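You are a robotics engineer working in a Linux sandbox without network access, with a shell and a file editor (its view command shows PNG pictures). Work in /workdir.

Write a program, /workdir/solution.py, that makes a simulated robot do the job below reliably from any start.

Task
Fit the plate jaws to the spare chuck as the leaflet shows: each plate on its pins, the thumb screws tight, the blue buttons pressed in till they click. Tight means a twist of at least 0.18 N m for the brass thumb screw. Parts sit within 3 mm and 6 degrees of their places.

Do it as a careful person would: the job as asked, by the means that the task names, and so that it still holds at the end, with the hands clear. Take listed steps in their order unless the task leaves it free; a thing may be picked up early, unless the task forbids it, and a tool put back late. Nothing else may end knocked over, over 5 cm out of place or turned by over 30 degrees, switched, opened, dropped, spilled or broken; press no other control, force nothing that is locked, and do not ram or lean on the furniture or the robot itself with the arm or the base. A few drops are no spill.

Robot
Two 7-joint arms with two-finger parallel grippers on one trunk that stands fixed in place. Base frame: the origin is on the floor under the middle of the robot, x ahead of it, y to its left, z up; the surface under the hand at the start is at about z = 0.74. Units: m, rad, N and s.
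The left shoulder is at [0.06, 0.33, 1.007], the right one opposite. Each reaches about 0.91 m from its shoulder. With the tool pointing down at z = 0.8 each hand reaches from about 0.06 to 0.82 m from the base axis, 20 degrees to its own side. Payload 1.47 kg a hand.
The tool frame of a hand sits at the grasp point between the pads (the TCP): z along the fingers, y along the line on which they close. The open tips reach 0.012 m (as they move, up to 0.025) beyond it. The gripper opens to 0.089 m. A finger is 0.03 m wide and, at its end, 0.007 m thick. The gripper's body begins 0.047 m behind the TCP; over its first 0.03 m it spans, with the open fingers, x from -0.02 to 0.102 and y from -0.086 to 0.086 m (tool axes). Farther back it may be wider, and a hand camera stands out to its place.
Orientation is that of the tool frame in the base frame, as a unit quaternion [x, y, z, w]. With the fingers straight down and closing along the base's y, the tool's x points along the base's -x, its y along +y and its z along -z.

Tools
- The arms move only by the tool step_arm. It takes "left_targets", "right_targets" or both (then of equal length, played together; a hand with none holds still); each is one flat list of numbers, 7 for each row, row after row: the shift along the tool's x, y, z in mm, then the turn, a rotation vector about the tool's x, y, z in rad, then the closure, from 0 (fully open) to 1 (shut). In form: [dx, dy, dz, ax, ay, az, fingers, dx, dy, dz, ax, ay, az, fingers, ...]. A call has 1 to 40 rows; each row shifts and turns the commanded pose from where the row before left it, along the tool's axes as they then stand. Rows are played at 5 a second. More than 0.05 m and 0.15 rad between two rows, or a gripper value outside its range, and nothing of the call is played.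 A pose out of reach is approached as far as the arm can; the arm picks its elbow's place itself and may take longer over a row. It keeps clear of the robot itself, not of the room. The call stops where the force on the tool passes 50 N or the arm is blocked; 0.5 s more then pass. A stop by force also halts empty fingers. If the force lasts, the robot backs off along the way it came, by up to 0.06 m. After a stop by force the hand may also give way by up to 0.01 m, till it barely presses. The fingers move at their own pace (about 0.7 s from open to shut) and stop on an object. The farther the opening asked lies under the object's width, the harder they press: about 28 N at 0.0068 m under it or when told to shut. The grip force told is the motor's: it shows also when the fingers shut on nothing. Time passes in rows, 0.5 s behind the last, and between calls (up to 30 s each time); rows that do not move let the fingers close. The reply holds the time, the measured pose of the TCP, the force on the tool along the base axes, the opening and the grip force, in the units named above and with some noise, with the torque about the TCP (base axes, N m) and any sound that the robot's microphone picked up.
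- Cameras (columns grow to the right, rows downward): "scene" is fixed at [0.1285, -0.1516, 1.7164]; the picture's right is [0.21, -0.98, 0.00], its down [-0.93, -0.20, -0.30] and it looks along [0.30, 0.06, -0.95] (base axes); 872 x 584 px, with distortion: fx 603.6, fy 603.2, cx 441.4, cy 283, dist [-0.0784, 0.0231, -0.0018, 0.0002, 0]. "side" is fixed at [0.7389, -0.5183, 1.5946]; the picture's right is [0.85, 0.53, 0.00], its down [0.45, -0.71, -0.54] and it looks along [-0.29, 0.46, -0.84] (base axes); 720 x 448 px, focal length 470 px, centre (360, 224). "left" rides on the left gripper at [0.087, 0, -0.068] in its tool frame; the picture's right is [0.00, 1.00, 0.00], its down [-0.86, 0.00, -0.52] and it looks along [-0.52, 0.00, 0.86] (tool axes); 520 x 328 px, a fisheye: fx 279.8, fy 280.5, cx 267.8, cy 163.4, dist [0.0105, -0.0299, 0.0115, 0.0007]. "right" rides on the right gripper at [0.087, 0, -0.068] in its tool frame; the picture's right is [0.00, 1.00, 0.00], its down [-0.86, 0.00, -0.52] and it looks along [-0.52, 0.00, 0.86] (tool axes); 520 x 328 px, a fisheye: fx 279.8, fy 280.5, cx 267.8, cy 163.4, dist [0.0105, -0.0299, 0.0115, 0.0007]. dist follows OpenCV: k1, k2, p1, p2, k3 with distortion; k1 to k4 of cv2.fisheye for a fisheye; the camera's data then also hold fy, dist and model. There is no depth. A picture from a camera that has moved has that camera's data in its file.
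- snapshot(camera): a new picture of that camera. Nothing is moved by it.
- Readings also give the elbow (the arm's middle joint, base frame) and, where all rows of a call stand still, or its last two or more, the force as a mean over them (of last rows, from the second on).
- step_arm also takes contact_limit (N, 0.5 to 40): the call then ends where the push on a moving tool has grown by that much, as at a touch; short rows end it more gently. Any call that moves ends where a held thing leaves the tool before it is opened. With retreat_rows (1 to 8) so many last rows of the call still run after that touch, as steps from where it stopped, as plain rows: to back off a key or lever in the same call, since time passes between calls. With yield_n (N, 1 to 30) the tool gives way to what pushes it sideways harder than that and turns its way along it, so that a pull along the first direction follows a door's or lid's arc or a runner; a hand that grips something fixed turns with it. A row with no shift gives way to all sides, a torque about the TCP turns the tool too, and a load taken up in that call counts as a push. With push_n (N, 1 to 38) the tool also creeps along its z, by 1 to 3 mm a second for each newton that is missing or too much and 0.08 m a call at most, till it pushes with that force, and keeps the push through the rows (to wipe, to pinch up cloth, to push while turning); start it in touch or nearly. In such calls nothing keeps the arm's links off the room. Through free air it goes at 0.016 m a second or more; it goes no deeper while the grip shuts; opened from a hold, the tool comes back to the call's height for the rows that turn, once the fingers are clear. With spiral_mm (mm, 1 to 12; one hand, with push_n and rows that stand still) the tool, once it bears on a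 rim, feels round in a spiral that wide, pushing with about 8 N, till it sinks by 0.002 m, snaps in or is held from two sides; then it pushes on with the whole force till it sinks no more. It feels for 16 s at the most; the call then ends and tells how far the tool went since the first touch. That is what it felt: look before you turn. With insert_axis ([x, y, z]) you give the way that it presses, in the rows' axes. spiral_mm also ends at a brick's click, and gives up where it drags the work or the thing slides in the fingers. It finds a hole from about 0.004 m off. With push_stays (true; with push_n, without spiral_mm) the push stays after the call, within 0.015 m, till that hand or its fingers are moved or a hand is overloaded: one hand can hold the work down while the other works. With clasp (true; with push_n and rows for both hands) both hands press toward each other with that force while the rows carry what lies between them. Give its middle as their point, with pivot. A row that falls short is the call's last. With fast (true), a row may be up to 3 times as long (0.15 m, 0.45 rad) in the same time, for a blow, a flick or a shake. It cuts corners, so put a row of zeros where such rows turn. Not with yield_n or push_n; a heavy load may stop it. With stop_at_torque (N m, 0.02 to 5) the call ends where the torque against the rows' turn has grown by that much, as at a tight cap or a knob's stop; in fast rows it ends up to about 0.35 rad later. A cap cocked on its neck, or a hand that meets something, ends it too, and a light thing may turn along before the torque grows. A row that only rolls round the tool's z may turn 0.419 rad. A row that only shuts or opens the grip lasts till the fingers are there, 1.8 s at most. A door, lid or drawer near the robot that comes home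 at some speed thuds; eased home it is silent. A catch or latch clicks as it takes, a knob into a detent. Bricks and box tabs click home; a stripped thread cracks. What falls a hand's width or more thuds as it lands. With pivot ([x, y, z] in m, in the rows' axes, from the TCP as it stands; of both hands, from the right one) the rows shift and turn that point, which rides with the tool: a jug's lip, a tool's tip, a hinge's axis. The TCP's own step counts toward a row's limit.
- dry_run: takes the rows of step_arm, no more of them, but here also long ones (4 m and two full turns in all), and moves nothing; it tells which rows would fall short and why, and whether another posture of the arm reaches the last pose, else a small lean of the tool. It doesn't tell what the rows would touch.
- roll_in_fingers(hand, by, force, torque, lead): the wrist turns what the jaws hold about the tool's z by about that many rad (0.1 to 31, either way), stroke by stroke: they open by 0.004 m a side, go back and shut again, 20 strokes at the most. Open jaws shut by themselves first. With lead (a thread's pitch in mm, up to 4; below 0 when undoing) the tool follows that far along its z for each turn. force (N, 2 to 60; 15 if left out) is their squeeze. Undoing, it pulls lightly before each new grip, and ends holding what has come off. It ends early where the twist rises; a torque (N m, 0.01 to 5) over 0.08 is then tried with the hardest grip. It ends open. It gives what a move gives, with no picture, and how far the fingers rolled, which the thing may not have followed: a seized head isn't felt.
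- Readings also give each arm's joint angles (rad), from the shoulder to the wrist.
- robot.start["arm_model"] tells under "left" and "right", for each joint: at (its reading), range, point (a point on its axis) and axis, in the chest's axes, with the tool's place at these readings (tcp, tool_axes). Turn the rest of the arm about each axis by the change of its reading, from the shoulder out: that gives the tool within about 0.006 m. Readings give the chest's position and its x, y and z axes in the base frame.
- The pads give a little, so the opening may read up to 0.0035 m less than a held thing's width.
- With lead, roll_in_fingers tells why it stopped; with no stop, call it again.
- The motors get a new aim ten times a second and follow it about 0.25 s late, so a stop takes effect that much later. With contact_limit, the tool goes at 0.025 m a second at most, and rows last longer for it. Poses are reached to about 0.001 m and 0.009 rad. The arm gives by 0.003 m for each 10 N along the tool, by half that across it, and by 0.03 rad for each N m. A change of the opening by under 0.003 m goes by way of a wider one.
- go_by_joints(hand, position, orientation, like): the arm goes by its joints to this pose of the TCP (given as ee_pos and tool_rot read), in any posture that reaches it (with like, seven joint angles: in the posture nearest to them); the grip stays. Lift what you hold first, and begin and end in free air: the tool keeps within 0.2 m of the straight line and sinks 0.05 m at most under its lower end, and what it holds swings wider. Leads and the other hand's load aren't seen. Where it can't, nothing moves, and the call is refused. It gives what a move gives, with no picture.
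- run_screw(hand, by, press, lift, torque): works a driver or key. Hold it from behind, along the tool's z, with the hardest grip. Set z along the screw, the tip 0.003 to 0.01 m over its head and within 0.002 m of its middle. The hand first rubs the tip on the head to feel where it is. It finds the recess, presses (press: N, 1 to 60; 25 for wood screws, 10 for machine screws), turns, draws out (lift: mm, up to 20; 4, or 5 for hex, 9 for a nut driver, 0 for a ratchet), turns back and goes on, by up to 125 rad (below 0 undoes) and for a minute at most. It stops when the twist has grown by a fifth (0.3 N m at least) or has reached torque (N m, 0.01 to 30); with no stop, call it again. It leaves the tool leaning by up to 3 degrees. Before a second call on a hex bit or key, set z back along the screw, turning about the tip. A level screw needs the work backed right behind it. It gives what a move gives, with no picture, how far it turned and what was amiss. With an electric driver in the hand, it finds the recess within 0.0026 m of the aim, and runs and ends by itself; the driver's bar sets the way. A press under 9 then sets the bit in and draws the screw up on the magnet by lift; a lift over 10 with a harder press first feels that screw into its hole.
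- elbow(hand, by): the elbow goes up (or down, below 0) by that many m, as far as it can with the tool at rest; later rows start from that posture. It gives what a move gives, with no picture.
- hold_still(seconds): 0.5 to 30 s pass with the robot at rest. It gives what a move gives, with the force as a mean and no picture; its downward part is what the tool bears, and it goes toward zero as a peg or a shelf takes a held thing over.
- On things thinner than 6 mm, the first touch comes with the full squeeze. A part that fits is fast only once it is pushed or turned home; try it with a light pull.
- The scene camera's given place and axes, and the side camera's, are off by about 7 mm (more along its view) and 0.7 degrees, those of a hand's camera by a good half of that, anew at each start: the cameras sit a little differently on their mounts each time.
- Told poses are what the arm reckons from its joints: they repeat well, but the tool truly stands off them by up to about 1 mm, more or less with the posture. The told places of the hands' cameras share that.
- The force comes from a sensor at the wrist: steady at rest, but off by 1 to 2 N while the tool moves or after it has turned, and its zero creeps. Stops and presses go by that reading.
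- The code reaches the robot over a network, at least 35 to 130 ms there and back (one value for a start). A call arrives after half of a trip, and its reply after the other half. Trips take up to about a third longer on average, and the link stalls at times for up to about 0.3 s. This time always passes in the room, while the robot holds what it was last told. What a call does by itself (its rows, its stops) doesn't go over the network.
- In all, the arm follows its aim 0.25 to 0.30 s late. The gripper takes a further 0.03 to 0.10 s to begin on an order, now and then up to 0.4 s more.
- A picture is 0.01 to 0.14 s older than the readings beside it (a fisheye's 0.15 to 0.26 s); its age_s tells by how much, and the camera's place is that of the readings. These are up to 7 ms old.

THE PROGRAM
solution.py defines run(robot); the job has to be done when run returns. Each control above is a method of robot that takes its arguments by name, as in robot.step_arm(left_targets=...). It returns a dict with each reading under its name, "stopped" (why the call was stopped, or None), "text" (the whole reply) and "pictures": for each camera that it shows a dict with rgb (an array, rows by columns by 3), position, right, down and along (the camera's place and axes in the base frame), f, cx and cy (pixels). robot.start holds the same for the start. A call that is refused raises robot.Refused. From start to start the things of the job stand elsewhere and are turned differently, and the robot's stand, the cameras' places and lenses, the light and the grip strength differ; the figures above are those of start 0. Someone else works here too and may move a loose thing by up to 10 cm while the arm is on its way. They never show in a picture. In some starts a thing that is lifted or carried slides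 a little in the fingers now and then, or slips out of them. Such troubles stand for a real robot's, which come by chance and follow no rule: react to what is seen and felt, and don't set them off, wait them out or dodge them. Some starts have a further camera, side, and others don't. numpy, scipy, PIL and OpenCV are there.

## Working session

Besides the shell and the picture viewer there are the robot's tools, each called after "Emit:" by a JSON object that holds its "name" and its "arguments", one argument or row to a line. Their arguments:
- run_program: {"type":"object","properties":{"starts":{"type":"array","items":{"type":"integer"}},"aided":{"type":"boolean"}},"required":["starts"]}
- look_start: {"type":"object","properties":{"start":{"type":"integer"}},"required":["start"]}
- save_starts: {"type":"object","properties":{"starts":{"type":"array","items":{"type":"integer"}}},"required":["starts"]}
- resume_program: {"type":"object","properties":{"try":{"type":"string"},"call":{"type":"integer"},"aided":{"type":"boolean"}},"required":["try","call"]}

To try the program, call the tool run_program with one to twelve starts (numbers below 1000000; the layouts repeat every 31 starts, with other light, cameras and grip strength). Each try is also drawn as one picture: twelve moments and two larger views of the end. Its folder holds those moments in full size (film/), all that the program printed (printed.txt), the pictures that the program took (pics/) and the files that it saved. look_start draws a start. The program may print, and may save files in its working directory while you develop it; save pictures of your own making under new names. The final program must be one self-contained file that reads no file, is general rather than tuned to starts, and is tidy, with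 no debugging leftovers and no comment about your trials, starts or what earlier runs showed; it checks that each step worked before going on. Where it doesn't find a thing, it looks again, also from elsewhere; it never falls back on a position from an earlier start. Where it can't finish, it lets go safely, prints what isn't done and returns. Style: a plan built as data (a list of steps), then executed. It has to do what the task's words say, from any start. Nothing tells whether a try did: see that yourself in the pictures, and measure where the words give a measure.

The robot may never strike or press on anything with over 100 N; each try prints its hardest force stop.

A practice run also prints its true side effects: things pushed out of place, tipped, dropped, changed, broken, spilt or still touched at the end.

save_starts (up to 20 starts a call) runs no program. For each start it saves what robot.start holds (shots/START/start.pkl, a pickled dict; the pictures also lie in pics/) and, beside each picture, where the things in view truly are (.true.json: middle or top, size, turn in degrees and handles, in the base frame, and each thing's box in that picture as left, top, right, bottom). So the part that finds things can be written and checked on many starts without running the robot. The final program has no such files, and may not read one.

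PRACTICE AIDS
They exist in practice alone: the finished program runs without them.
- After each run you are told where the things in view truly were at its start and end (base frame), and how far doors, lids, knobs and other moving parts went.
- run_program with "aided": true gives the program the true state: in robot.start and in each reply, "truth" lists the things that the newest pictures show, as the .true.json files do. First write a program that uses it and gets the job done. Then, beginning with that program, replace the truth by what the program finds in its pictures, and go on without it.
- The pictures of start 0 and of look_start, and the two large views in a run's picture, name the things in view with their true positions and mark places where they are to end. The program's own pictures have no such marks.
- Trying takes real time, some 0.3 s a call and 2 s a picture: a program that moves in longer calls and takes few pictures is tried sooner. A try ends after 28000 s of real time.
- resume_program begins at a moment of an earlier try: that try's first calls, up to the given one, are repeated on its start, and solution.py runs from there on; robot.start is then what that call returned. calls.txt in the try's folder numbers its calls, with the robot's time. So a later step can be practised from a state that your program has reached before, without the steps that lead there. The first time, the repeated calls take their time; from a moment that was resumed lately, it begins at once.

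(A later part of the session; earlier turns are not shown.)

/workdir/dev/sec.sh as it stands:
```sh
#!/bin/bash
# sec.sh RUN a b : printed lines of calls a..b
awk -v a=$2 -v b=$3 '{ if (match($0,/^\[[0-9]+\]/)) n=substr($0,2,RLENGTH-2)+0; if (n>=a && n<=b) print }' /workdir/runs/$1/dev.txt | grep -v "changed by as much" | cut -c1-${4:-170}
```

```bash
cd /workdir && cat src/h_bench.py src/j_plan.py
```

```text
# ---------------------------------------------------------------- the bench

PARKING = {"right": pose([-0.03, -0.39, 0.27], hand_turn(0)), "left": pose([-0.1, 0.45, 0.29], hand_turn(0))}
NO_LOAD = np.zeros((0, 3))

# Sights as x and y of what is looked at, the hand's yaw and tilt, and the camera's distance; in mm and degrees.
SURVEYS = {"right": ((20, -230, 90, 25, 270), (-70, -200, 90, 10, 230), (110, -200, 90, 10, 230), (20, -20, 90, 25, 280),
                     (90, -110, 0, 20, 270), (-60, -110, 0, 20, 270), (100, -10, -90, 10, 260), (-70, -10, -90, 10, 260),
                     (20, -220, -90, 25, 270)),
           "left": ((10, 200, -90, 25, 280), (0, -40, -90, 20, 250), (0, 0, 0, 15, 280), (0, -70, 90, 0, 260),
                    (0, -30, 90, 10, 210), (10, 160, 90, 20, 280))}
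OUTSKIRTS = {"right": ((-70, -360, 90, 20, 280), (150, -340, 90, 20, 280), (170, -180, 0, 35, 290), (-150, -150, 0, 15, 260),
                       (150, -340, -90, 20, 280), (-70, -360, -90, 20, 280)),
             "left": ((-80, 130, 90, 10, 260), (130, 130, 90, 10, 260), (170, 30, 0, 35, 290), (-150, 60, 0, 15, 260),
                      (130, 290, -90, 15, 280), (-80, 290, -90, 15, 280))}


class Bench:
    """What is known of the things on the table, and the looking and travelling over it."""

    def __init__(self, robot):
        self.robot = robot
        self.arms = self.right, self.left = Arm(robot, "right"), Arm(robot, "left")
        self.working = self.right
        self.ground, self.chuck, self.calibrated = bare_board(), np.eye(4), False
        # The loose things, and how many plates, screws and buttons the last search did not find.
        self.parts, self.plates, self.unfound = [], [], np.zeros(3)
        # The jaws that bear a plate, and how deep a part is in each socket that has one.
        self.seated, self.depths = set(), {}

    # ---- what is known

    def seat(self, jaw):
        return seat_of(self.chuck, jaw)

    def fitted(self, socket, depth=None):
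        return standing(socket.kind, holes_of(self.seat(socket.jaw))[socket.index], depth or self.depths[socket])

    def chuck_holes(self):
        """The open holes on top of the chuck, be they in a bare jaw or in its plate."""
        holes = [holes_of(self.seat(jaw))[index] for jaw in JAWS if jaw in self.seated
                 for index in range(len(PLATE_HOLES)) if Socket(jaw, index) not in self.depths]
        holes += [[*self.seat(jaw)[:2, 3], *JAW_HOLES[0, 2:]] for jaw in JAWS if jaw not in self.seated]
        return np.array(holes)

    def terrain(self, without=(), seated=()):
        """The terrain, as if these things were gone and these jaws had plates; unscrewed plates get a wide berth."""
        terrain = Terrain(self.ground.heights)
        terrain.holes = np.vstack([RACK_HOLES, self.chuck_holes()])
        terrain.add_chuck(self.chuck)
        for jaw in self.seated.union(seated):
            terrain.add_plate(self.seat(jaw), 0 if Socket(jaw, 0) in self.depths else 4 * MM)
        for thing in self.plates + self.parts + [self.fitted(socket) for socket in self.depths]:
            if not any(thing is other for other in without):
                (terrain.add_part if isinstance(thing, Part) else terrain.add_plate)(thing)
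        return terrain

    def forget(self, thing):
        self.parts, self.plates = ([other for other in things if other is not thing] for things in (self.parts, self.plates))

    def loose(self, kind):
        return [part for part in self.parts if part.kind is kind]

    def missing(self):
        """How many plates, screws and buttons are not accounted for."""
        return np.maximum([len(JAWS) - len(self.plates) - len(self.seated),
                           *(kind.count - sum(thing.kind is kind for thing in (*self.parts, *self.depths))
                             for kind in (SCREW, BUTTON))], 0)

    # ---- travelling

    def hands(self):
        return self.arms if self.working is self.right else self.arms[::-1]

    def travel(self, arm, goal, load=NO_LOAD):
        """Bring a hand to a pose, with the other one out of its way."""
        if arm is not self.working:
            self.travel(self.working, PARKING[self.working.side])
            self.working = arm
        if arm.stray > 0.6 and not len(load):
            self.straighten(arm)
        self.go_over(arm, goal, load)
        if arm.stray > 1.0 and not len(load):
            self.straighten(arm)
            self.go_over(arm, goal)

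    def go_over(self, arm, goal, load=NO_LOAD, down=True):
        """Go up, over and down, at the lowest level where the hand and its load clear everything; a load stays over the table."""
        terrain, start, nearest = self.terrain(), arm.pose, TABLE_EDGE + 80 * MM if len(load) else -1.0
        terrain.lift(50 * MM)
        gaps = sorted(round(gap, 3) for gap in (arm.gap, arm.gap if len(load) else (1 - arm.closure) * FULL_GAP))
        body = np.vstack([hand_points(*gaps)[1], load])
        for level in np.arange(min(start[2, 3], goal[2, 3]), 0.42, 12 * MM):
            first, last = (shifted(T, max(level - T[2, 3], 0) * UP) for T in (start, goal))
            corners = [first, arm.eased(first, nearest), arm.eased(last, nearest), last]
            poses = [T for a, b in zip(corners, corners[1:]) for T in arm.way(arm.board @ a, arm.board @ b, 9 * MM)]
            if terrain.clearance(shifted(inverse(arm.board) @ poses, -10 * MM * UP), body).min() > 5 * MM:
                break
        else:
            raise Trouble(f"the {arm.side} hand has no free way")
        stride = (30 if len(load) else 42) * MM
        if is_steep(last):
            # Leaning the hand over lets the elbow sink, so it is done in two halves with the elbow raised after each.
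            leaning = inverse(arm.board) @ arm.way(arm.board @ corners[2], arm.board @ last, 9 * MM)
            for goals in ([*corners[:3], leaning[len(leaning) // 2]], [last]):
                arm.glide(goals, stride)
                arm.raise_elbow()
            corners = []
        arm.fly(*corners, goal if down else last, stride=stride)

    def straighten(self, arm):
        """Turning the hand makes the elbow stray; swing it back up, high enough for the hand's swerve."""
        high = shifted(arm.pose, max(0.15 + 0.06 * arm.stray - arm.pose[2, 3], 0) * UP)
        if arm.reaches(arm.eased(high)):
            arm.move(high, arm.eased(high))
            with suppress(self.robot.Refused):
                arm.swing(arm.eased(high))

    # ---- looking

    def look_over(self, arm, sights):
        """Yield a view for each of these sights that the hand has room for."""
        terrain = self.terrain()
        arm.set_gap(FULL_GAP, now=False)
        for x, y, yaw, tilt, distance in sights:
            T = arm.looking_at(np.array([x, y, 25]) * MM, yaw * DEG, tilt * DEG, distance * MM)
            lowered = shifted(T, -15 * MM * UP)[None]
            if arm.reaches(T) and terrain.clearance(lowered, hand_points(FULL_GAP, FULL_GAP)[1])[0] > 5 * MM:
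                self.travel(arm, T)
                yield arm.look()

    def find_the_board(self):
        """Find the board roughly, in the first picture or else from places over the table."""
        arm = self.right
        view = arm.view_of(self.robot.start["pictures"]["right"])
        for each in self.arms:
            each.swing(PARKING[each.side])
        for x, y in ((-0.05, -0.3), (-0.05, -0.15), (-0.17, -0.3), (0.05, -0.3), (-0.05, -0.4), (-0.05, 0.0), (None, None)):
            score, found = find_pattern(view, KIT_HOLES, turned=40, moved=0.5)
            if score >= 7:
                self.left.board = self.right.board = arm.board @ found
                return
            if x is not None:
                arm.fly(pose([x, y, 0.29], hand_turn(0, 25 * DEG)))
                view = arm.look()
        raise Trouble("the board is not to be seen")

    def survey(self):
        """Calibrate both hands' cameras on the kit's holes, and find all things."""
        views = []
        for arm in self.arms:
            arm.board = self.right.board
            own = list(self.look_over(arm, SURVEYS[arm.side]))
            arm.calibrate(own)
            views += own
        self.calibrated = True
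        add_cloths(self.ground, views)
        add_leaflet(self.ground, views)
        self.take_stock(views)
        self.search(views=views)

    def take_stock(self, views):
        """Forget the loose things that these views show to be gone, and note those that they show anew."""
        taken = np.vstack([apply(self.chuck, JAW_HOLES[:, :3]) - 3 * MM * UP, *(self.seat(jaw)[:3, 3] for jaw in self.seated)])
        for plate in find_plates(views, self.ground):
            if np.linalg.norm(taken - plate[:3, 3], axis=1).min() > 10 * MM:
                if plate[2, 2] > np.cos(3 * DEG):
                    plate = pose(plate[:3, 3], turn(np.arctan2(plate[1, 0], plate[0, 0]) * UP))
                self.plates = [plate] + [old for old in self.plates if np.linalg.norm(old[:3, 3] - plate[:3, 3]) > 30 * MM]
        del self.plates[len(JAWS) - len(self.seated):]
        for part in self.parts:
            near = [view for view in views if np.linalg.norm(view.eye - part.centre) < 0.3]
            near = showing(near, part, self.terrain([part]))
            if len(near) > 1 and not any(borne_out(view, part, 4 * MM) for view in near):
                self.forget(part)
        ground = self.terrain(without=self.parts)
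        places = places_over(ground, (TABLE_EDGE - 15 * MM, -0.48), (0.32, 0.42))
        places = places[self.ground.height(places) < 45 * MM]
        for kind in (SCREW, BUTTON):
            known = self.loose(kind) + [self.fitted(socket) for socket in self.depths if socket.kind is kind]
            self.parts[:0] = find_parts(views, kind, ground, places, known)

    def search(self, near=None, views=()):
        """Look for missing things: first round a place, then all over the board, then farther out.

        A search round a place is for what has just gone missing, not for what the last search could not find either.
        """
        rounds = [(arm, sights[arm.side]) for sights in (SURVEYS, OUTSKIRTS)[bool(views):] for arm in self.arms]
        if near is not None:
            x, y = np.clip(near[:2] / MM, (-150, -340), (170, 280))
            rounds[:0] = [(self.working, [(x, y, yaw, 12, 240) for yaw in (90, 0, -90)]),
                          (self.working, [(x, y, yaw, 30, 290) for yaw in (-120, -45, 45, 120)])]
        views = list(views)
        for arm, sights in rounds:
            if np.all(self.missing() <= (0 if near is None else self.unfound)):
                break
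            for view in self.look_over(arm, sights):
                register(view, np.vstack([RACK_HOLES, self.chuck_holes()]))
                views.append(view)
            if len(views) > 1:
                self.take_stock(views[-15:])
        self.unfound = self.missing()

    def confirm(self, arm, view, part):
        """A part as a hovering hand's view shows it. If that view does not, the hand looks from other sides and comes back."""
        hover, closure, seen = arm.pose, arm.closure, borne_out(view, part)
        self.forget(part)
        if seen is None:
            self.search(part.centre)
            seen = next((other for other in self.loose(part.kind) if part.is_like(other, 4 * MM)), None)
            if seen is None:
                raise Trouble(f"the {part.kind.name} does not show where it should be")
            arm.closure = closure
            self.travel(arm, hover)
            self.forget(seen)
        return seen

    def locate_chuck(self, view, turned=4, moved=8 * MM):
        """The chuck stands loose on the board: bring its pose up to date by the holes that a view shows."""
        holes = self.chuck_holes()
        _, change = find_pattern(view, holes, turned, moved)
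        if change is None:
            return
        kept, pixels = view.match(holes_of(change, holes), 3 * MM)
        if len(kept) >= (3 if moved < 10 * MM else 4):
            def misses(x):
                return (view.project(apply(level_nudge(x) @ change, holes[kept, :3])) - pixels).ravel()

            fit = least_squares(misses, np.zeros(3), loss="soft_l1")
            if np.quantile(np.abs(fit.fun), 0.7) < 1.5:
                self.chuck = level_nudge(fit.x) @ change @ self.chuck

    def sits_well(self, view, jaw):
        """Whether a plate shows on a jaw's pins; until it is screwed down it may hang a little over the jaw's end."""
        register(view, self.chuck_holes())
        seen = fit_plate([view], self.seat(jaw))
        if seen is None:
            return False
        off = inverse(self.seat(jaw)) @ seen
        return np.linalg.norm(off[:3, 3]) < 3.3 * MM and np.all(np.abs(turn_vector(off[:3, :3]) / DEG - [0, 3.3, 0]) < (3, 6.5, 3))

    def inspect(self):
        """Look down on the chuck; a plate or part that no view shows in its place no longer counts as fitted."""
        jaws, sockets = {jaw for jaw in self.seated if Socket(jaw, 0) not in self.depths}, set(self.depths)
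        x, y = self.chuck[:2, 3] / MM
        for arm in self.hands():
            for view in self.look_over(arm, [(x, y, yaw, 20, 250) for yaw in (0, 70, -70)]):
                self.locate_chuck(view, turned=30, moved=0.11)
                jaws = {jaw for jaw in jaws if not self.sits_well(view, jaw)}
                sockets = {socket for socket in sockets if not borne_out(view, self.fitted(socket))}
                if not jaws and not sockets:
                    return True
        self.seated -= jaws
        self.depths = {socket: depth for socket, depth in self.depths.items() if socket not in sockets}
        return False


# ---------------------------------------------------------------- the plan

@dataclass
class Step:
    """A step is done once its action has run through; if it has a test, for as long as that holds."""
    name: str
    action: Callable
    test: Callable = None
    tries: int = 8
    ran: bool = False

    def is_done(self):
        return self.test() if self.test else self.ran


def make_plan(fitter):
    """The leaflet's steps in its order, after the looking and the laying ready."""
    def plate_step(jaw):
        return Step(f"set a plate on the pins of the {jaw} jaw", partial(fitter.fit_jaw_plate, jaw), lambda: jaw in fitter.seated)

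    def part_step(name, action, socket, depth, tries=8):
        return Step(f"{name} the {socket.jaw} plate", partial(action, socket), lambda: fitter.depths.get(socket, 0) >= depth, tries)

    def button_steps(count, socket):
        name = f"button {socket.index - 2}"
        return (part_step(f"set {name} into", fitter.set_in, socket, BUTTON_IN),
                Step(f"press {name} of the {socket.jaw} plate till it clicks", fitter.press_home, lambda: fitter.clicks() >= count, 4))

    screws = [Socket(jaw, 0) for jaw in JAWS]
    buttons = [Socket(jaw, index) for jaw in ("far", "right", "left", "near") for index in (3, 4)]
    return [
        Step("find the board", fitter.find_the_board, tries=1),
        Step("find the plates, screws and buttons", fitter.survey, tries=3),
        Step("stand awkward screws and buttons in the racks", fitter.make_ready, tries=12),
        *(plate_step(jaw) for jaw in JAWS),
        *(part_step("set a thumb screw into", fitter.set_in, socket, SET_IN) for socket in screws),
        *(part_step("run down the thumb screw of", fitter.run_down, socket, RUN_DOWN, tries=4) for socket in screws),
        *(part_step("tighten the thumb screw of", fitter.tighten, socket, SCREWED_HOME, tries=3) for socket in screws),
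        *(step for count, socket in enumerate(buttons, 1) for step in button_steps(count, socket)),
        Step("look the work over", fitter.check_all, tries=4),
        Step("take the hands clear", fitter.withdraw, tries=2),
    ]


def attempt(name, action, robot):
    try:
        action()
        return True
    except (Trouble, robot.Refused) as trouble:
        print(f"{name}: {trouble}")
        return False


def run(robot):
    fitter = Fitter(robot)
    plan = make_plan(fitter)
    while (open_steps := [step for step in plan if not step.is_done()]) and open_steps[0].tries:
        step = open_steps[0]
        step.tries -= 1
        step.ran = attempt(step.name, step.action, robot)
        if step.ran:
            print("Done:", step.name)
        else:
            attempt("look again", fitter.recover, robot)
    if open_steps:
        attempt("let go", fitter.let_go, robot)
        attempt("take the hands clear", fitter.withdraw, robot)
        print("Not done:", *(step.name for step in open_steps), sep="\n  ")
```

```bash
cd /workdir && sed -n 1,270p src/i_skills.py
```

```text
# ---------------------------------------------------------------- the work

HOVER = 50 * MM
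# Where to try for a hole or for the pins, in a plate's frame; a miss towards the chuck's middle is the more harmless one.
PECKS = np.c_[np.vstack([np.zeros((2, 2)), circle(6) * -1.2, circle(12) * -2.3]) - [0.4, 0], np.zeros(20)] * MM
# How deep the tip of a screw or a button is in its socket.
SET_IN, RUN_DOWN, SCREWED_HOME, BUTTON_IN = in_mm(10.5, 15.3, 16.5, 8)
STROKE, SCREW_PITCH, TIGHT = 5.0, 1 * MM, 0.2


class Fitter(Bench):
    """The steps of the job. Each checks its own result and raises Trouble if that is not right."""

    def __init__(self, robot):
        super().__init__(robot)
        self.taken = None
        self.judged = []

    # ---- taking and letting go

    def grasp(self, arm, grip, width):
        """Close in on a thing from over it and grip it."""
        if arm.feel(grip, 5) > 3.5 * MM:
            arm.failed.append(grip)
            raise Trouble("the hand met something on its way down")
        arm.set_gap(0)
        if not width - 4.5 * MM < arm.gap < width + 3 * MM:
            arm.failed.append(grip)
            raise Trouble(f"the fingers closed to {arm.gap / MM:.0f} mm, not {width / MM:.0f} mm")

    def lift(self, arm, load):
        """Lift what the fingers hold; from under a plate's edge it is first drawn out."""
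        grip, terrain = arm.pose, self.terrain()
        outwards = unit((grip - self.chuck)[:3, 3] * [1, 1, 0])
        ways = [shifted(grip, 9 * MM * UP + out * outwards) for out in np.arange(0, 60, 4) * MM]
        free = next((T for T in ways if not terrain.overhangs(apply(T, load))), ways[0])
        for goal in ([] if free is ways[0] else [ways[0], free]) + [shifted(free, 11 * MM * UP)]:
            if arm.feel(goal, 10) > 5 * MM:
                arm.failed.append(grip)
                raise Trouble("the thing did not come up")
        self.taken = shifted(free, -9 * MM * UP), load

    def check_hold(self, arm, width):
        if arm.gap < width - 5 * MM:
            raise Trouble("the thing has slipped out of the fingers")

    def release(self, arm, gap):
        self.taken = None
        arm.set_gap(gap)
        self.rise(arm)

    def rise(self, arm):
        arm.glide([shifted(arm.pose, HOVER * way_out(arm.pose))], 15 * MM)

    def let_go(self):
        """Set down what the hand still holds where it was taken, open the fingers and rise."""
        arm = self.working
        arm.play()
        if self.taken and arm.gap > 2 * MM:
            (grip, load), self.taken = self.taken, None
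            if arm.feel(shifted(arm.pose, 20 * MM * UP), 10) < 5 * MM:
                self.travel(arm, shifted(grip, 20 * MM * UP), load)
                arm.feel(grip, 4)
        self.taken = None
        if arm.closure == 1:
            arm.set_gap(arm.gap + FINGER_PLAY)
        if arm.pose[2, 3] < PLATE_TOP + HOVER:
            self.rise(arm)

    def recover(self):
        """After a trouble: let go, and see how things now stand."""
        near_chuck = np.linalg.norm((self.working.pose - self.chuck)[:2, 3]) < 0.16
        try:
            self.let_go()
        except Trouble:
            self.let_go()
        place = self.working.pose[:3, 3]
        if self.calibrated:
            if near_chuck:
                self.inspect()
            self.search(place)

    # ---- moving screws and buttons

    def seize(self, move):
        """Grip a move's part where it now shows; gives the part in the tool's frame."""
        arm, part = move.arm, move.part
        arm.set_gap(move.width + FINGER_PLAY, now=False)
        self.travel(arm, shifted(move.grip, HOVER * way_out(move.grip)))
        grip = shifted(move.grip, self.confirm(arm, arm.look(), part).centre - part.centre)
        self.grasp(arm, grip, move.width)
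        held = part.moved(inverse(move.grip))
        held.centre += (inverse(arm.pose) @ grip)[:3, 3] * [1, 0, 1]
        return held

    def carry(self, move):
        """Take a part and bring it to the move's target, where it is still held."""
        arm, held = move.arm, self.seize(move)
        if in_same_hole(move.part, move.target):
            return
        load = held.slices().reshape(-1, 3)
        self.lift(arm, load)
        put = shifted(move.put, move.target.centre - apply(move.put, held.centre))
        self.travel(arm, shifted(put, 28 * MM * UP), load)
        self.check_hold(arm, move.width)
        if move.target.lean > 45 * DEG:
            arm.feel(shifted(put, -MM * UP), 3)
        elif move.target.kind is SCREW and move.target.centre[2] > PLATE_TOP:
            self.ease_in(arm, held, move.target)
        else:
            self.insert(arm, held, move.target)
        self.check_hold(arm, move.width)

    def in_hand(self, view, held):
        """How the part lies in the fingers. One picture tells little of its distance, or of the lean of a round button."""
        expected = held.moved(view.tool)
        seen, share = refine([view], expected, held=True, firm=(0.5, 0.5, 15 if held.kind is SCREW else 150))
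        sight = unit(seen.centre - view.eye)
        seen = seen.moved(inverse(view.tool) @ pose(0.75 * sight * (sight @ (expected.centre - seen.centre))))
        return Part(held.kind, seen.centre, unit(seen.axis * [1, 0, 1])) if share > 0.25 else held

    def line_up(self, arm, held, target):
        """By sight: the part in the tool's frame, and the tool's pose that stands its tip on the mouth of the target's hole."""
        holes, view = self.terrain().holes, arm.look()
        hole = holes[np.linalg.norm(holes[:, :2] - target.centre[:2], axis=1).argmin()]
        held = self.in_hand(view, held)
        kept, pixels = view.match(hole[None], 4 * MM)
        mouth = view.hit(pixels[0], hole[2]) if len(kept) else hole[:3]
        axis = arm.pose[:3, :3] @ held.axis
        R = turn(unit(np.cross(axis, -UP)) * angle_between(axis, -UP)) @ arm.pose[:3, :3]
        return held, pose(mouth - R @ held.at(held.kind.tip), R)

    def insert(self, arm, held, target):
        """Set the held part's tip into the hole under it; if it lands on the rim, feel round for the hole."""
        for aside in in_mm(0, 0, 2.5, -2.5):
            held, touching = self.line_up(arm, held, target)
            depth = (apply(touching, held.centre) - target.centre)[2]
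            touching = shifted(touching, aside * upright(touching)[:3, 0])
            arm.fly(shifted(touching, 6 * MM * UP), stride=12 * MM)
            if arm.feel(shifted(touching, -depth * UP), 3) < 0.5 * depth or arm.heard("snap"):
                return
            felt = arm.play(rest=2, push_n=8, spiral_mm=3.5, insert_axis=held.axis.tolist())["stopped"] or ""
            if ("sank" in felt and (touching - arm.pose)[2, 3] > 0.5 * depth) or arm.heard("snap") or arm.gap < 2 * MM:
                return
            if arm.feel(shifted(touching, 20 * MM * UP), 6) > 5 * MM:
                return
        raise Trouble(f"the {held.kind.name} does not find its hole")

    def ease_in(self, arm, held, target):
        """Find a loose plate's hole with light pecks, and lower the screw only so far that it can drop onto its thread.

        Feeling round, or meeting the thread with the screw still held, would shake the other plates off their jaws.
        """
        outwards = turn(np.arctan2(*(target.centre - self.chuck[:3, 3])[1::-1]) * UP)
        for attempt, peck in enumerate(PECKS @ outwards.T):
            if attempt % 8 == 0:
                self.check_hold(arm, 2 * SCREW.radius)
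                held, touching = self.line_up(arm, held, target)
            arm.fly(shifted(touching, peck + 2.5 * MM * UP), stride=10 * MM)
            if arm.feel(shifted(touching, peck - 5 * MM * UP), 3, MM) < 2.2 * MM:
                arm.feel(shifted(arm.pose, -2 * MM * outwards[:, 0]), 1.5, 0.4 * MM)
                arm.feel(shifted(arm.pose, (touching[2, 3] - 7 * MM - arm.pose[2, 3]) * UP), 3, MM)
                return
            if attempt % 8 == 7:
                arm.fly(shifted(touching, 20 * MM * UP), stride=10 * MM)
        raise Trouble("the thumb screw does not find its hole")

    def set_aside(self, move):
        """Make a move that ends at a stop on the part's way."""
        self.carry(move)
        self.release(move.arm, move.width + FINGER_PLAY)
        rest = move.rest
        if rest.lean < 45 * DEG:
            rest = Part(rest.kind, rest.at(0.4 * (rest.kind.tip - rest.kind.shoulder)), rest.axis)
            self.parts[:0] = [rest] if borne_out(move.arm.look(), rest) else []
        self.search(rest.centre)

    def move_aside(self, parts):
        """The first move that takes one of these parts to a free place in the racks, or None."""
        for part in parts:
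            in_the_air = standing(part.kind, self.chuck[:3, 3] + 140 * MM * UP, 0)
            move = Router(self.arms, self.terrain([part]), in_the_air).route(part, direct=False)
            if move and np.linalg.norm(move.rest.centre - part.centre) > 10 * MM:
                return move
        return None

    def make_ready(self):
        """Stand in the racks all parts that could not be taken straight to a socket once the plates are on."""
        goals = {SCREW: self.fitted(Socket("right", 0), SET_IN), BUTTON: self.fitted(Socket("right", 3), BUTTON_IN)}
        self.parts.sort(key=lambda part: -round(part.lean))
        for _ in range(40):
            part = next((part for part in self.parts if part not in self.judged), None)
            if part is None:
                return
            goal, later, move = goals[part.kind], self.terrain(self.parts + self.plates, JAWS), None
            if later.overhangs(part.slices().reshape(-1, 3)) or not Router(self.arms, later, goal).move(part, goal, Router.EASY):
                move = self.move_aside([part])
            if move:
                self.set_aside(move)
            else:
                self.judged.append(part)

    def choose(self, goal):
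        """The next move that brings a part nearer to this hole, or else frees one."""
        if not self.loose(goal.kind):
            self.search()
        parts = sorted(self.loose(goal.kind), key=lambda part: np.linalg.norm(part.centre - goal.centre))
        if not parts:
            raise Trouble(f"no {goal.kind.name} is to be seen")
        routers = []
        for part in parts:
            routers.append(Router(self.arms, self.terrain([part]), goal))
            move = routers[-1].move(part, goal, Router.MOST if in_same_hole(part, goal) else Router.EASY)
            if move:
                return move
        moves = [move for router, part in zip(routers, parts) if (move := router.route(part))]
        if moves:
            return min(moves, key=lambda move: move.risk)
        move = self.move_aside(other for other in self.parts
                               if any(0 < np.linalg.norm(other.centre - part.centre) < 70 * MM for part in parts))
        if move is None:
            self.forget(parts[0])
            raise Trouble(f"no {goal.kind.name} can be gripped where it lies")
        return move

    def bring(self, goal):
        """Bring a part into its hole; gives the arm, which still holds it."""
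        for _ in range(8):
            move = self.choose(goal)
            if move.target is goal:
                self.carry(move)
                return move.arm
            self.set_aside(move)
        raise Trouble(f"the {goal.kind.name} gets no nearer to its hole")

    # ---- fitting screws and buttons

    def see_fitted(self, arm, socket, depth):
        """Note a part as fitted if the hand's camera shows it in its socket."""
        view = arm.look()
        self.locate_chuck(view)
        self.depths.pop(socket, None)
        self.confirm(arm, view, self.fitted(socket, depth))
        self.depths[socket] = depth

    def set_in(self, socket):
        """Stand a screw or a button in its socket."""
        if socket.kind is SCREW:
            self.check_all()
        depth = SET_IN if socket.kind is SCREW else BUTTON_IN
        arm = self.bring(self.fitted(socket, depth))
        self.release(arm, 2 * socket.kind.radius + FINGER_PLAY)
        self.see_fitted(arm, socket, depth)

    def reaching(self, place, twist=0.0):
        """A hand that can come straight down to this place, and its pose there."""
        for arm in self.hands():
            T = pose(place, hand_turn(arm.bearing(place) + twist))
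            if arm.reaches(T) and arm.reaches(shifted(T, HOVER * UP)):
                return arm, T
        raise Trouble("no hand reaches the chuck")

    def clicks(self):
        return self.right.clicks + self.left.clicks

    def press_home(self):
        """Press on the buttons, the newest first, until all have clicked. Held in the fingers, one could be levered out."""
        buttons = [socket for socket in reversed(self.depths) if socket.kind is BUTTON]
        for socket, force in product(buttons, (12, 18)):
            arm, touching = self.reaching(self.fitted(socket).at(BUTTON.sections[0][0] - tip_reach(0)))
```

```bash
cd /workdir && sed -n 270,520p src/i_skills.py
```

```text
            arm, touching = self.reaching(self.fitted(socket).at(BUTTON.sections[0][0] - tip_reach(0)))
            arm.set_gap(0, now=False)
            self.travel(arm, shifted(touching, 6 * MM * UP))
            arm.feel(shifted(touching, -10 * MM * UP), force, 2 * MM)
            self.rise(arm)
            if self.clicks() >= len(buttons):
                return
        del self.depths[buttons[0]]
        raise Trouble("a button does not click")

    def straddle(self, socket):
        """Put open fingers round the head of a screw in its socket; gives the arm and its poses through one stroke."""
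        arm, start = self.reaching(self.fitted(socket, SCREWED_HOME).at(4.5 * MM - tip_reach(2 * SCREW.radius)), STROKE / 2)
        arm.set_gap(2 * SCREW.radius + FINGER_PLAY, now=False)
        self.travel(arm, shifted(start, HOVER * UP))
        self.see_fitted(arm, socket, self.depths[socket])
        if arm.feel(start, 5) > 3 * MM:
            raise Trouble("the hand met something on its way to the screw")
        return arm, [arm.aim @ pose(1.2 * SCREW_PITCH * angle / (2 * np.pi) * UP, turn(angle * UP))
                     for angle in np.linspace(0, STROKE, 13)]

    def twist(self, arm, steps):
        if arm.play(steps, rest=0)["stopped"]:
            raise Trouble(f"the turning was {arm.reply['stopped']}")
        self.check_hold(arm, 2 * SCREW.radius)

    def run_down(self, socket):
        """Turn a screw most of its way in, so that it keeps its plate on the jaw while the others are tightened."""
        arm, stroke = self.straddle(socket)
        opening, back = 2 * SCREW.radius + FINGER_PLAY, []
        for _ in range(6):
            self.twist(arm, [*back, 1.0, *stroke[1:]])
            back = [closure_for(opening), *stroke[-2::-1], None]
        self.release(arm, opening)
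        self.see_fitted(arm, socket, RUN_DOWN)

    def tighten(self, socket):
        """Turn a screw until it resists a slow trial turn with the full twist, then finish with a brisk turn."""
        arm, stroke = self.straddle(socket)
        opening, back = 2 * SCREW.radius + FINGER_PLAY, []
        trial = [stroke[0] @ pose(R=turn(angle * UP)) for angle in (0.1, 0.2, 0.3, 0.4)]
        for _ in range(16):
            self.twist(arm, [*back, 1.0])
            if "torque" in (arm.play(trial, rest=0, stop_at_torque=TIGHT)["stopped"] or ""):
                self.twist(arm, [arm.aim @ pose(R=turn(0.41 * row * UP)) for row in range(1, 6)])
                self.release(arm, opening)
                return self.see_fitted(arm, socket, SCREWED_HOME)
            # Short strokes, as fingers that slip on a seated screw drag the chuck round.
            self.twist(arm, stroke[1:7])
            back = [closure_for(opening), *stroke[5::-1], None]
        raise Trouble("the screw does not get tight")

    # ---- moving and fitting plates

    def choose_plate(self, plates, grips, seat=None):
        """The arm, plate and grip with the most room, of those that can go on to the seat, or else to a rest; or None."""
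        choices = []
        for plate in plates:
            terrain = self.terrain([plate])
            rooms = room_score(terrain.clearance(shifted(plate @ grips, MM * UP), hand_points(PLATE_WIDTH, PLATE_OPENING)[1]))
            costs = awkwardness(grips) - rooms + np.linalg.norm(middle_of(plate) - self.chuck[:3, 3]) - 30 * plate[2, 3]
            for arm in self.arms:
                own = costs + 2 * (arm is self.right) + 4 * arm.distrust(plate @ grips)
                choices += zip(own, repeat((arm, plate, terrain)), grips)
        for cost, (arm, plate, terrain), grip in sorted(choices, key=lambda choice: choice[0]):
            if cost < np.inf and arm.can_work_at(plate @ grip, terrain):
                goal = free_rest(arm, plate, grip, terrain) if seat is None else seat
                if goal is not None and arm.can_work_at(goal @ grip, terrain):
                    return arm, plate, grip
        return None

    def take_plate(self, arm, plate, grip):
        """Grip a plate where it now shows and lift it; gives whether it has its top side up."""
        arm.set_gap(PLATE_OPENING, now=False)
        self.travel(arm, shifted(plate @ grip, HOVER * way_out(plate @ grip)))
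        view = arm.look()
        seen = fit_plate([view], plate, 5 * MM, firm=1)
        self.forget(plate)
        if seen is None:
            raise Trouble("the plate is no longer where it was")
        self.grasp(arm, seen @ grip, PLATE_WIDTH)
        self.lift(arm, plate_load(grip))
        return shows_top(view, seen)

    def rest_plate(self, arm, plate, grip):
        """Lay the plate that has been taken on a free pair of rests."""
        rest = free_rest(arm, plate, grip, self.terrain())
        if rest is None:
            raise Trouble("no rest is free for the plate")
        self.travel(arm, shifted(rest @ grip, 20 * MM * UP), plate_load(grip))
        arm.feel(shifted(rest @ grip, -MM * UP), 4)
        self.check_hold(arm, PLATE_WIDTH)
        self.release(arm, PLATE_OPENING)
        self.plates.insert(0, rest)

    def meeting(self, grip):
        """Where the left hand can hold a plate's end up to the right one: its pose, and the other's before and in the roll."""
        terrain, body = self.terrain(), hand_points(PLATE_THICKNESS, PLATE_OPENING)[1]
        end = middle_of(inverse(grip)) + [-40 * MM - tip_reach(PLATE_THICKNESS), 0, PLATE_THICKNESS / 2]
        pinch = pose(end, np.roll(np.eye(3), 1, axis=0))
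        steps = np.array([pinch @ pose(-HOVER * UP), *(pinch @ pose(R=turn(angle * UP)) for angle in np.linspace(0, -np.pi, 13))])
        for z, y, x, yaw in product((0.125, 0.155), (0.2, 0.15), (0.0, -0.07, 0.07), (70, 60, 80)):
            T = pose([x, y, z], hand_turn(yaw * DEG, -70 * DEG))
            if (terrain.clearance(shifted(T, -10 * MM * UP)[None], np.vstack([body, plate_load(grip)])).all()
                    and self.left.can_work_at(T, terrain) and all(self.right.can_work_at(step, terrain) for step in T @ steps)):
                return T, T @ steps
        raise Trouble("the hands have no place to turn the plate over")

    def turn_over(self, grip):
        """The right hand takes the left one's plate by its end, rolls it over and gives it back; gives the new grip."""
        left, right = self.left, self.right
        holding, (waiting, pinch, *roll) = self.meeting(grip)
        self.travel(left, holding, plate_load(grip))
        right.set_gap(40 * MM, now=False)
        self.go_over(right, waiting)
        try:
            self.grasp(right, pinch, PLATE_THICKNESS)
            left.set_gap(FULL_GAP)
            left.fly(holding @ pose(-HOVER * UP), stride=15 * MM)
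            right.play(right.board @ roll)
            self.check_hold(right, PLATE_THICKNESS)
            self.grasp(left, holding @ pose(-MM * UP), PLATE_WIDTH)
        finally:
            right.set_gap(40 * MM)
            right.move(right.pose @ pose(-HOVER * UP), stride=15 * MM)
            self.go_over(right, PARKING["right"])
        return pose([2 * PLATE_MIDDLE, 0, MM], turn(np.pi * UP)) @ grip

    def drag(self, plate, shifts):
        """Press the shut fingers on a plate and slide it, by the first of these shifts for which the hand has room."""
        terrain, body = self.terrain([plate]), hand_points(0, 0)[1]
        presses = np.array([pose(apply(plate, [PLATE_MIDDLE, y, 0]), hand_turn(yaw * DEG, tilt * DEG))
                            @ pose([PAD_HALF_WIDTH * (tilt > 0), 0, -tip_reach(0)])
                            for y, tilt, yaw in product(in_mm(0, 20, -20, 40, -40), (0, 25), range(0, 360, 45))])
        for shift in shifts:
            rooms = np.min([terrain.clearance(shifted(presses, share * shift + 5 * MM * UP), body) for share in (0, 0.5, 1)], axis=0)
            for press, arm in product(presses[rooms > 2 * MM], self.hands()):
                if not arm.distrust(press) and all(arm.can_work_at(T, terrain) for T in (press, shifted(press, shift))):
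                    arm.set_gap(0, now=False)
                    self.travel(arm, shifted(press, 25 * MM * UP))
                    self.forget(plate)
                    arm.feel(shifted(press, -10 * MM * UP), 4)
                    arm.move(shifted(arm.pose, shift), stride=4 * MM, push_n=9, insert_axis=(-arm.pose[2, :3]).tolist())
                    arm.move(shifted(arm.pose, HOVER * UP), stride=15 * MM)
                    self.search(middle_of(plate) + shift)
                    return True
        return False

    def make_room(self, plate):
        """For a plate that cannot be gripped: move a small part away, slide the plate, or take another off its jaw again."""
        outline, floor = apply(plate, PLATE_OUTLINE), Terrain(self.ground.heights)
        if move := self.move_aside(part for part in self.parts if np.linalg.norm(outline - part.centre, axis=1).min() < 35 * MM):
            return self.set_aside(move)
        floor.add_chuck(self.chuck, jaws=())
        for other in self.plates:
            if other is not plate:
                floor.add_plate(other)
        ways = slides(plate, self.arms, self.terrain([plate]), floor)[:16]
        if self.drag(plate, [shift for shift, good in ways if good]):
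            return None
        for jaw in sorted(self.seated, key=lambda jaw: np.linalg.norm(self.seat(jaw)[:3, 3] - middle_of(plate) - [0, 0.03, 0])):
            if Socket(jaw, 0) not in self.depths:
                self.seated.remove(jaw)
                self.plates.insert(0, self.seat(jaw))
                if choice := self.choose_plate(self.plates[:1], PLAIN_GRIPS):
                    self.take_plate(*choice)
                    self.rest_plate(*choice)
                raise Trouble(f"the {jaw} plate had to come off again to make room")
        if not self.drag(plate, [shift for shift, _ in ways]):
            raise Trouble("a plate can neither be gripped nor slid")

    def fit_jaw_plate(self, jaw):
        """Bring a plate onto a jaw. One that has fallen near the chuck comes first: it is freed and turned over as needed."""
        for _ in range(14):
            if not self.plates:
                self.search()
            plates = [plate for plate in self.plates if np.linalg.norm((middle_of(plate) - self.chuck[:3, 3])[:2]) < 0.145] or self.plates
            if not plates:
                raise Trouble("no plate is to be seen")
            plain = self.choose_plate(plates, PLAIN_GRIPS, self.seat(jaw)) or self.choose_plate(plates, PLAIN_GRIPS)
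            if choice := plain or self.choose_plate(plates, PLATE_GRIPS):
                arm, plate, grip = choice
                ready = self.take_plate(arm, plate, grip)
                if plain and not ready and arm is self.left:
                    grip, ready = self.turn_over(grip), True
                if plain and ready and arm.can_work_at(self.seat(jaw) @ grip, self.terrain()):
                    return self.seat_plate(arm, grip, jaw)
                self.rest_plate(arm, plate, grip)
            else:
                self.make_room(plates[0])
        raise Trouble("the plate gets no nearer to its jaw")

    def seat_plate(self, arm, grip, jaw):
        """Carry the held plate low to the chuck's side, so that it passes over no other plate, and set it on its pins."""
        seat, load = self.seat(jaw), plate_load(grip)
        beside = self.chuck[:3, 3] + 0.15 * unit(np.round(seat[:3, 0]) + [0, 1.01, 0])
        if arm.pose[1, 3] > 0.12:
            self.go_over(arm, pose(beside + 70 * MM * UP, (seat @ grip)[:3, :3]), load, down=False)
        self.travel(arm, shifted(seat @ grip, 28 * MM * UP), load)
        seated = self.set_on_pins(arm, inverse(grip), seat)
        # The plate's weight lies over the jaw's end. Pushed outwards, it wedges on its pins and stays.
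        arm.move(shifted(seated, 2.5 * MM * seat[:3, 0] + 1.5 * MM * UP))
        arm.move(shifted(seated, 2.5 * MM * seat[:3, 0] - 1.5 * MM * UP))
        arm.set_gap(PLATE_WIDTH + 4 * MM)
        self.release(arm, PLATE_WIDTH + 13 * MM)
        self.seated.add(jaw)
        if not self.sits_well(arm.look(), jaw) and not self.inspect():
            raise Trouble("a plate does not sit on its pins")

    def set_on_pins(self, arm, held, seat):
        """Line the held plate up by sight and lower it, until it goes down over its pins; gives the tool's pose there."""
        for attempt, peck in enumerate(np.vstack([PECKS[:1], PECKS[:14]]) @ seat[:3, :3].T):
            self.check_hold(arm, PLATE_WIDTH)
            view = arm.look()
            register(view, self.chuck_holes())
            seen = next((seen for within in (4 * MM, 9 * MM)
                         if (seen := fit_plate([view], view.tool @ held, within)) is not None), None)
            if seen is None:
                raise Trouble("the plate has shifted too far in the fingers")
            held = inverse(view.tool) @ seen
            seated = shifted(seat, peck) @ inverse(seen) @ arm.pose
            arm.fly(shifted(seated, 10 * MM * UP), stride=10 * MM)
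            if attempt:
                arm.feel(shifted(seated, -5 * MM * UP), 12, 2 * MM)
                if arm.pose[2, 3] - seated[2, 3] < 0.5 * PIN_HEIGHT:
                    return pose([*arm.pose[:2, 3], seated[2, 3]], arm.pose[:3, :3])
                arm.fly(shifted(seated, 10 * MM * UP), stride=10 * MM)
        raise Trouble("the plate does not go onto its pins")

    # ---- the end

    def check_all(self):
        if not self.inspect():
            raise Trouble("something on the chuck is out of place")

    def withdraw(self):
        self.working.set_gap(FULL_GAP, now=False)
        self.travel(self.working, PARKING[self.working.side])


def in_same_hole(part, other):
    return max(part.lean, other.lean) < 20 * DEG and np.linalg.norm((part.centre - other.centre) * [1, 1, 0.4]) < 5 * MM
```

```bash
cd /workdir && cat dev/rep.py dev/rec.py dev/full.py; dev/sec.sh 039_start47 118 175 200
```

```text
import sys,glob; sys.path[:0]=['dev','.']
from lib import *
from util import *
np.set_printoptions(precision=2, suppress=True, linewidth=200)
def getlog(run):
    return pickle.load(open('/workdir/runs/'+run+'/log.pkl','rb'))
class Fake:
    def __init__(s,start): s.start=start
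def views_of(log,arms,want=None):
    out={}
    for i,(n,k,r) in enumerate(log):
        if n=='snapshot':
            if k['camera'] in arms and (want is None or i in want): out[i]=(k['camera'],arms[k['camera']].view_of(r['pictures'][k['camera']]))
        elif 'left_ee_pos' in r:
            for a in arms.values(): a.reply=r
    return out
def arms_of(log,extra=None):
    f=Fake(log[0][2]); arms={s:Arm(f,s) for s in ('left','right')}
    if extra:
        for s,c in (('left','L'),('right','R')):
            if c+'b' in extra: arms[s].board=extra[c+'b']; arms[s].mount=extra[c+'m']
    return arms
def event_views(log,ex):
    """views as the program had them (after calibration), by call number"""
    out={}
    for e in ex['ev']:
        if e[1]=='view':
            i,_,side,cam,tool,gap,wood,board=e
            v=View(log[i][2]['pictures'][side],cam.copy(),tool.copy()); v.gap,v.wood=gap,wood; v.side=side; v.board=board; out[i]=v
    return out
def bench_of(log,ex):
    f=Fitter(Fake(log[0][2]))
    for a in f.arms:
        c=a.side[0].upper()
        if c+'b' in ex: a.board,a.mount=ex[c+'b'],ex[c+'m']
    if 'ground' in ex: g=ex['ground']; f.ground=Terrain((g/1e3 if g.dtype==np.uint8 else g).astype(np.float32))
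    return f
import pickle, time, traceback
np.set_printoptions(precision=2, suppress=True, linewidth=200)
class Rec:
    def __init__(s, robot):
        s.r=robot; s.start=robot.start; s.Refused=robot.Refused; s.log=[('start',{},robot.start)]; s.t0=time.time(); s.extra={}
    def __getattr__(s, name):
        def f(**k):
            r=getattr(s.r,name)(**k); s.log.append((name,k,r))
            if r.get('stopped') or r.get('heard'): print('[%d]       %s %s'%(len(s.log)-1,(r.get('stopped') or '').replace('stopped in ','').split('; the comm')[0][:90],'HEARD '+r['heard'] if r.get('heard') else ''))
            return r
        return f
    def dump(s):
        pickle.dump((s.log,s.extra),open('log.pkl','wb'))
        print('calls',len(s.log),'real',round(time.time()-s.t0))
def recorded(fn):
    def run(robot):
        r=Rec(robot)
        try: fn(r)
        except Exception: print(traceback.format_exc())
        finally: r.dump()
    return run
def show(a,tag=''):
    T=a.pose
    print('[%d] %-10s p'%(len(a.robot.log)-1,tag),T[:3,3]*1e3,'yaw %.2f'%(hand_yaw(T[:3,:3])/DEG),'lean',T[:2,2]/DEG,'F',a.force,'T',a.reading('ft_torque'),'gap %.1f'%(a.gap*1e3),'t',a.reply.get('t'))


# ---- development logging
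import functools
REC=None
def P(*a): print('[%d]'%(len(REC.log)-1),*a,flush=True)
def pd(p): return '%s%s lean %d h %d'%(p.kind.name[:2],(p.centre*1e3).round(1),p.lean/DEG,np.arctan2(p.axis[1],p.axis[0])/DEG)
def md(m):
    hold=m.part.moved(inverse(m.grip))
    return '%s | %s w%.0f risk %.1f bend %d x %.0f d %.1f yaw %d tilt %d roll %d -> %s'%(pd(m.part),m.arm.side,m.width*1e3,m.risk,round(np.arctan2(hold.axis[0],hold.axis[2])/DEG),hold.centre[0]*1e3,(tip_reach(m.width)-hold.centre[2])*1e3,hand_yaw(m.grip)/DEG,np.arcsin(m.grip[2,0])/DEG,np.arcsin(m.grip[2,1])/DEG,pd(m.target))
def patch(cls,name):
    def deco(f):
        old=getattr(cls,name); setattr(cls,name,lambda *a,**k:f(old,*a,**k))
    return deco
def note(kind,*a): REC.extra.setdefault('ev',[]).append((len(REC.log)-1,kind,*a))
def pp(p): return (p.kind.name,p.centre.copy(),p.axis.copy())
@patch(Arm,'look')
def _(old,arm):
    v=old(arm); note('view',arm.side,v.camera.copy(),v.tool.copy(),v.gap,v.wood.copy(),arm.board.copy()); return v
@patch(Arm,'feel')
def _(old,arm,goal,force,*a):
    d=old(arm,goal,force,*a); P('    feel %.0fN left %.1f F'%(force,d*1e3),arm.force,'gap %.1f'%(arm.gap*1e3)); return d
@patch(Fitter,'carry')
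def _(old,f,m):
    P('  carry',md(m),'t',m.arm.reply['t']); note('carry',pp(m.part),m.grip,m.width,pp(m.target),m.arm.side); return old(f,m)
@patch(Fitter,'grasp')
def _(old,f,arm,*a):
    try: return old(f,arm,*a)
    finally: P('    grasp gap %.1f force %.1f stray %.1f'%(arm.gap*1e3,arm.reading('gripper_force'),arm.stray))
@patch(Arm,'raise_elbow')
def _(old,arm):
    q,t,T=arm.stray,arm.reply['t'],arm.pose; old(arm)
    if q>0.35: P('      elbow %s %.1f -> %.1f  %.1fs moved %.1f'%(arm.side,q,arm.stray,arm.reply['t']-t,np.linalg.norm(arm.pose[:3,3]-T[:3,3])*1e3))
@patch(Bench,'straighten')
def _(old,f,arm):
    q,t=arm.stray,arm.reply['t']; old(f,arm); P('      straighten %s %.1f -> %.1f  %.1fs'%(arm.side,q,arm.stray,arm.reply['t']-t))
@patch(Bench,'locate_chuck')
def _(old,f,view,*a,**k):
    c=f.chuck; old(f,view,*a,**k); note('chuck',f.chuck.copy())
    P('    chuck','NOT LOCATED' if c is f.chuck else '%s yaw %.2f'%(f.chuck[:2,3]*1e3,turn_vector(f.chuck[:3,:3])[2]/DEG))
_refine=refine; LAST=[None]
def refine(views,part,held=False,**o):
    r=_refine(views,part,held,**o); LAST[0]=r; return r
_borne_out=borne_out
def borne_out(view,part,*a):
    r=_borne_out(view,part,*a); s,share=LAST[0]
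    if not STOCK[0]: note('confirm',pp(part),pp(s),share)
    if not STOCK[0] and not (INSPECT[0] and r): P('    confirm',part.kind.name[:2],'ok' if r else 'NO','share %.2f'%share,'shift',(s.centre-part.centre)*1e3,'ang %.1f'%(angle_between(s.axis,part.axis)/DEG))
    return r
INSPECT=[False]
@patch(Bench,'inspect')
def _(old,f):
    INSPECT[0]=True
    try: r=old(f)
    finally: INSPECT[0]=False
    P('  inspect',r); return r
@patch(Fitter,'in_hand')
def _(old,f,view,held,*a):
    r=old(f,view,held,*a); s,share=LAST[0]; note('in_hand',pp(held),pp(r),share)
    P('    in hand share %.2f'%share,'shift',(r.centre-held.centre)*1e3,'ang %.1f'%(angle_between(r.axis,held.axis)/DEG),'tip',(r.at(r.kind.tip)-held.at(r.kind.tip))*1e3); return r
@patch(Bench,'take_stock')
def _(old,f,views):
    before=list(f.parts); t=time.process_time(); STOCK[0]=True; old(f,views); STOCK[0]=False
    P('  stock: %d views, %d plates, %d screws, %d buttons, %.1fs'%(len(views),len(f.plates),len(f.loose(SCREW)),len(f.loose(BUTTON)),time.process_time()-t))
    for p in f.parts:
        if all(np.linalg.norm(p.centre-q.centre)>0.003 for q in before): print('        new',pd(p))
    for p in before:
        if p not in f.parts: print('        gone',pd(p))
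    for p in f.plates:
        if middle_of(p)[1]<0.135 or p[2,2]<0.998: print('        plate',ppl(p))
    note('stock',[pp(p) for p in f.parts],list(f.plates))
    if 'ground' not in REC.extra: REC.extra['ground']=(f.ground.heights*1e3).astype(np.uint8) if f.ground.heights.max()<0.255 else f.ground.heights.astype(np.float16)
    for a in f.arms: REC.extra[a.side[0].upper()+'b']=a.board; REC.extra[a.side[0].upper()+'m']=a.mount
_fit_plate=fit_plate
def fit_plate(views,guess,*a,**k):
    r=_fit_plate(views,guess,*a,**k)
    if len(views)==1 and not STOCK[0]:
        note('plate',guess,r)
        if r is None: P('    plate None')
        elif not INSPECT[0] or np.linalg.norm(turn_vector((inverse(guess)@r)[:3,:3]))>0.03: d=inverse(guess)@r; P('    plate off',d[:3,3]*1e3,turn_vector(d[:3,:3])/DEG)
    return r
STOCK=[False]
def true_plates():
    r=next((r for n,k,r in REC.log[::-1] if 'truth' in r),None)
    if r is None: return ''
    T=r['truth']; T=T['things'] if isinstance(T,dict) else T; B=REC.extra['Lb'][:3,3]
    return ' | '.join('%s t%s y%s'%(((np.array(t['centre'])-B)*1e3).round(),t.get('tilt'),t['yaw']) for t in T if 'plate' in t['name'] and (t.get('tilt') or t['centre'][1]-B[1]<0.14))
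def ppl(T): return '%s tilt %.0f yaw %.0f'%((middle_of(T)*1e3).round(),np.arccos(min(T[2,2],1))/DEG,np.arctan2(T[1,0],T[0,0])/DEG)
@patch(Fitter,'take_plate')
def _(old,f,arm,plate,grip):
    P('  take plate',arm.side,ppl(plate),'offset %.0f tilt %.0f'%(grip[1,3]*1e3,np.arcsin(grip[2,0])/DEG),'yaw %.0f'%(hand_yaw(plate@grip)/DEG),'t',arm.reply['t']); r=old(f,arm,plate,grip)
    if not r: P('    FLIPPED')
    return r
for _n in ('rest_plate','turn_over','make_room','seat_plate'):
    def _mk(n):
        @patch(Fitter,n)
        def _(old,f,*a):
            P('  '+n,ppl(a[0]) if n=='make_room' else '','t %.0f'%simt())
            try: return old(f,*a)
            finally: P('    true',true_plates())
    _mk(_n)
@patch(Fitter,'drag')
def _(old,f,plate,shifts):
    P('  drag',[(s[:2]*1e3).round() for s in shifts[:3]]); return old(f,plate,shifts)
MAX_TROUBLES,MAX_T=6,2200
class Stop(Exception): pass
TROUBLES=[]
def simt(): return next(r['t'] for n,k,r in REC.log[::-1] if 't' in r)
_attempt=attempt
def attempt(name,action,robot):
    if len(TROUBLES)>=MAX_TROUBLES or simt()>MAX_T: raise Stop()
    try: action(); P('OK' ,name,'t %.0f'%simt()); return True
    except (Trouble,robot.Refused) as e: P('TROUBLE',name+':',e,'t %.0f'%simt()); TROUBLES.append('[%d] %s: %s'%(len(REC.log)-1,name,e)); return False
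_print=print
def print(*a,**k):
    if a and a[0]=='Done:': return
    if a and a[0]=='Not done:': a=a[:3]; TROUBLES.append('NOT DONE')
    _print(*a,**k,file=OUT) if OUT else _print(*a,**k)
OUT=None
_run=run
def logged(robot):
    global REC,OUT
    REC=robot; OUT=open('dev.txt','w')
    try: _run(robot); end='FINISHED'
    except Stop: end='STOPPED'
    finally: OUT.close(); OUT=None
    print(*TROUBLES,sep='\n'); print(end,'sim t',simt(),'cpu %.0f'%time.process_time())
run=recorded(logged)
[122]     plate off [-0.03 -1.13 -1.41] [ 0.05  0.65 -0.06]
[122]     true [ 0. 68. 77.] t1 y90.0 | [68.  0. 77.] t0 y0.0 | [  0. -68.  77.] t1 y-90.0
[122] OK set a plate on the pins of the far jaw t 210
[122]   take plate right [-62. 144.  30.] tilt 0 yaw -90 offset -20 tilt 20 yaw 0 t 126.5
[125]     plate off [0.02 0.15 0.36] [-0.   -0.   -0.08]
[126]     feel 5N left 2.4 F [-0.1  0.1  0.9] gap 64.1
[127]     grasp gap 52.6 force 27.2 stray 0.3
[128]       row 4 (right hand): the held thing left the tool 
[128] TROUBLE set a plate on the pins of the near jaw: the thing has slipped out of the fingers t 224
[135]       straighten right 0.9 -> 0.0  2.8s
[139]   stock: 3 views, 1 plates, 4 screws, 8 buttons, 0.6s
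        new bu[-62.8 105.2  22.9] lean 90 h -96
        gone bu[-67.9  92.8  28.9] lean 0 h -180
[139] OK look again t 241
[139]   make_room [-61. 144.  30.] tilt 0 yaw -86 t 241
[139]   drag [array([ 0., 28.]), array([-7., 27.]), array([ 0., 36.])]
[141]     feel 4N left 10.4 F [-0.1  0.1  0.3] gap 0.0
[150]   stock: 3 views, 1 plates, 4 screws, 8 buttons, 0.4s
        plate [-59. 173.  28.] tilt 14 yaw -90
[150]     true [ 0. 68. 77.] t1 y90.0 | [68.  0. 77.] t1 y0.0 | [-59. 173.  23.] t14 y-90.0 | [  0. -68.  77.] t2 y-90.0
[150]   take plate left [-59. 173.  28.] tilt 14 yaw -90 offset 0 tilt 0 yaw 0 t 213.7
[153]       straighten right 1.0 -> 0.0  2.9s
[156]     plate off [-1.11 -0.61 -0.11] [ 0.    0.   -0.14]
[157]     feel 5N left 0.8 F [ 0.  -0.2 -0.1] gap 64.4
[158]     grasp gap 54.7 force 27.6 stray 0.3
[159]        HEARD thud, thud
[159]     feel 10N left 0.5 F [ 0.2  0.  -1.5] gap 54.7
[159]   seat_plate  t 284
[162]     plate off [-0.   -0.64  0.18] [ 0.45  0.38 -0.05]
[164]     plate off [-0.01 -0.05 -0.05] [-0.03 -0.01 -0.01]
[166]     feel 12N left 4.4 F [-0.1  0.  -1.3] gap 55.1
[172]     plate off [ 0.14 -0.69 -0.96] [-0.09  1.41 -0.03]
[172]     true [ 0. 68. 77.] t2 y90.0 | [68.  0. 77.] t1 y0.0 | [-68.   0.  77.] t2 y-180.0 | [  0. -68.  77.] t2 y-90.0
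[172] OK set a plate on the pins of the near jaw t 300
[174]     chuck [ 0.09 -0.35] yaw 0.14
[174]   inspect True
[174]   carry th[  75.5 -103.    39.8] lean 0 h -180 | right w26 risk 5.3 bend -10 x -10 d 3.5 yaw -44 tilt 10 roll 0 -> th[  0.2 -54.3  99.3] lean 0 h -180 t 275.4
```

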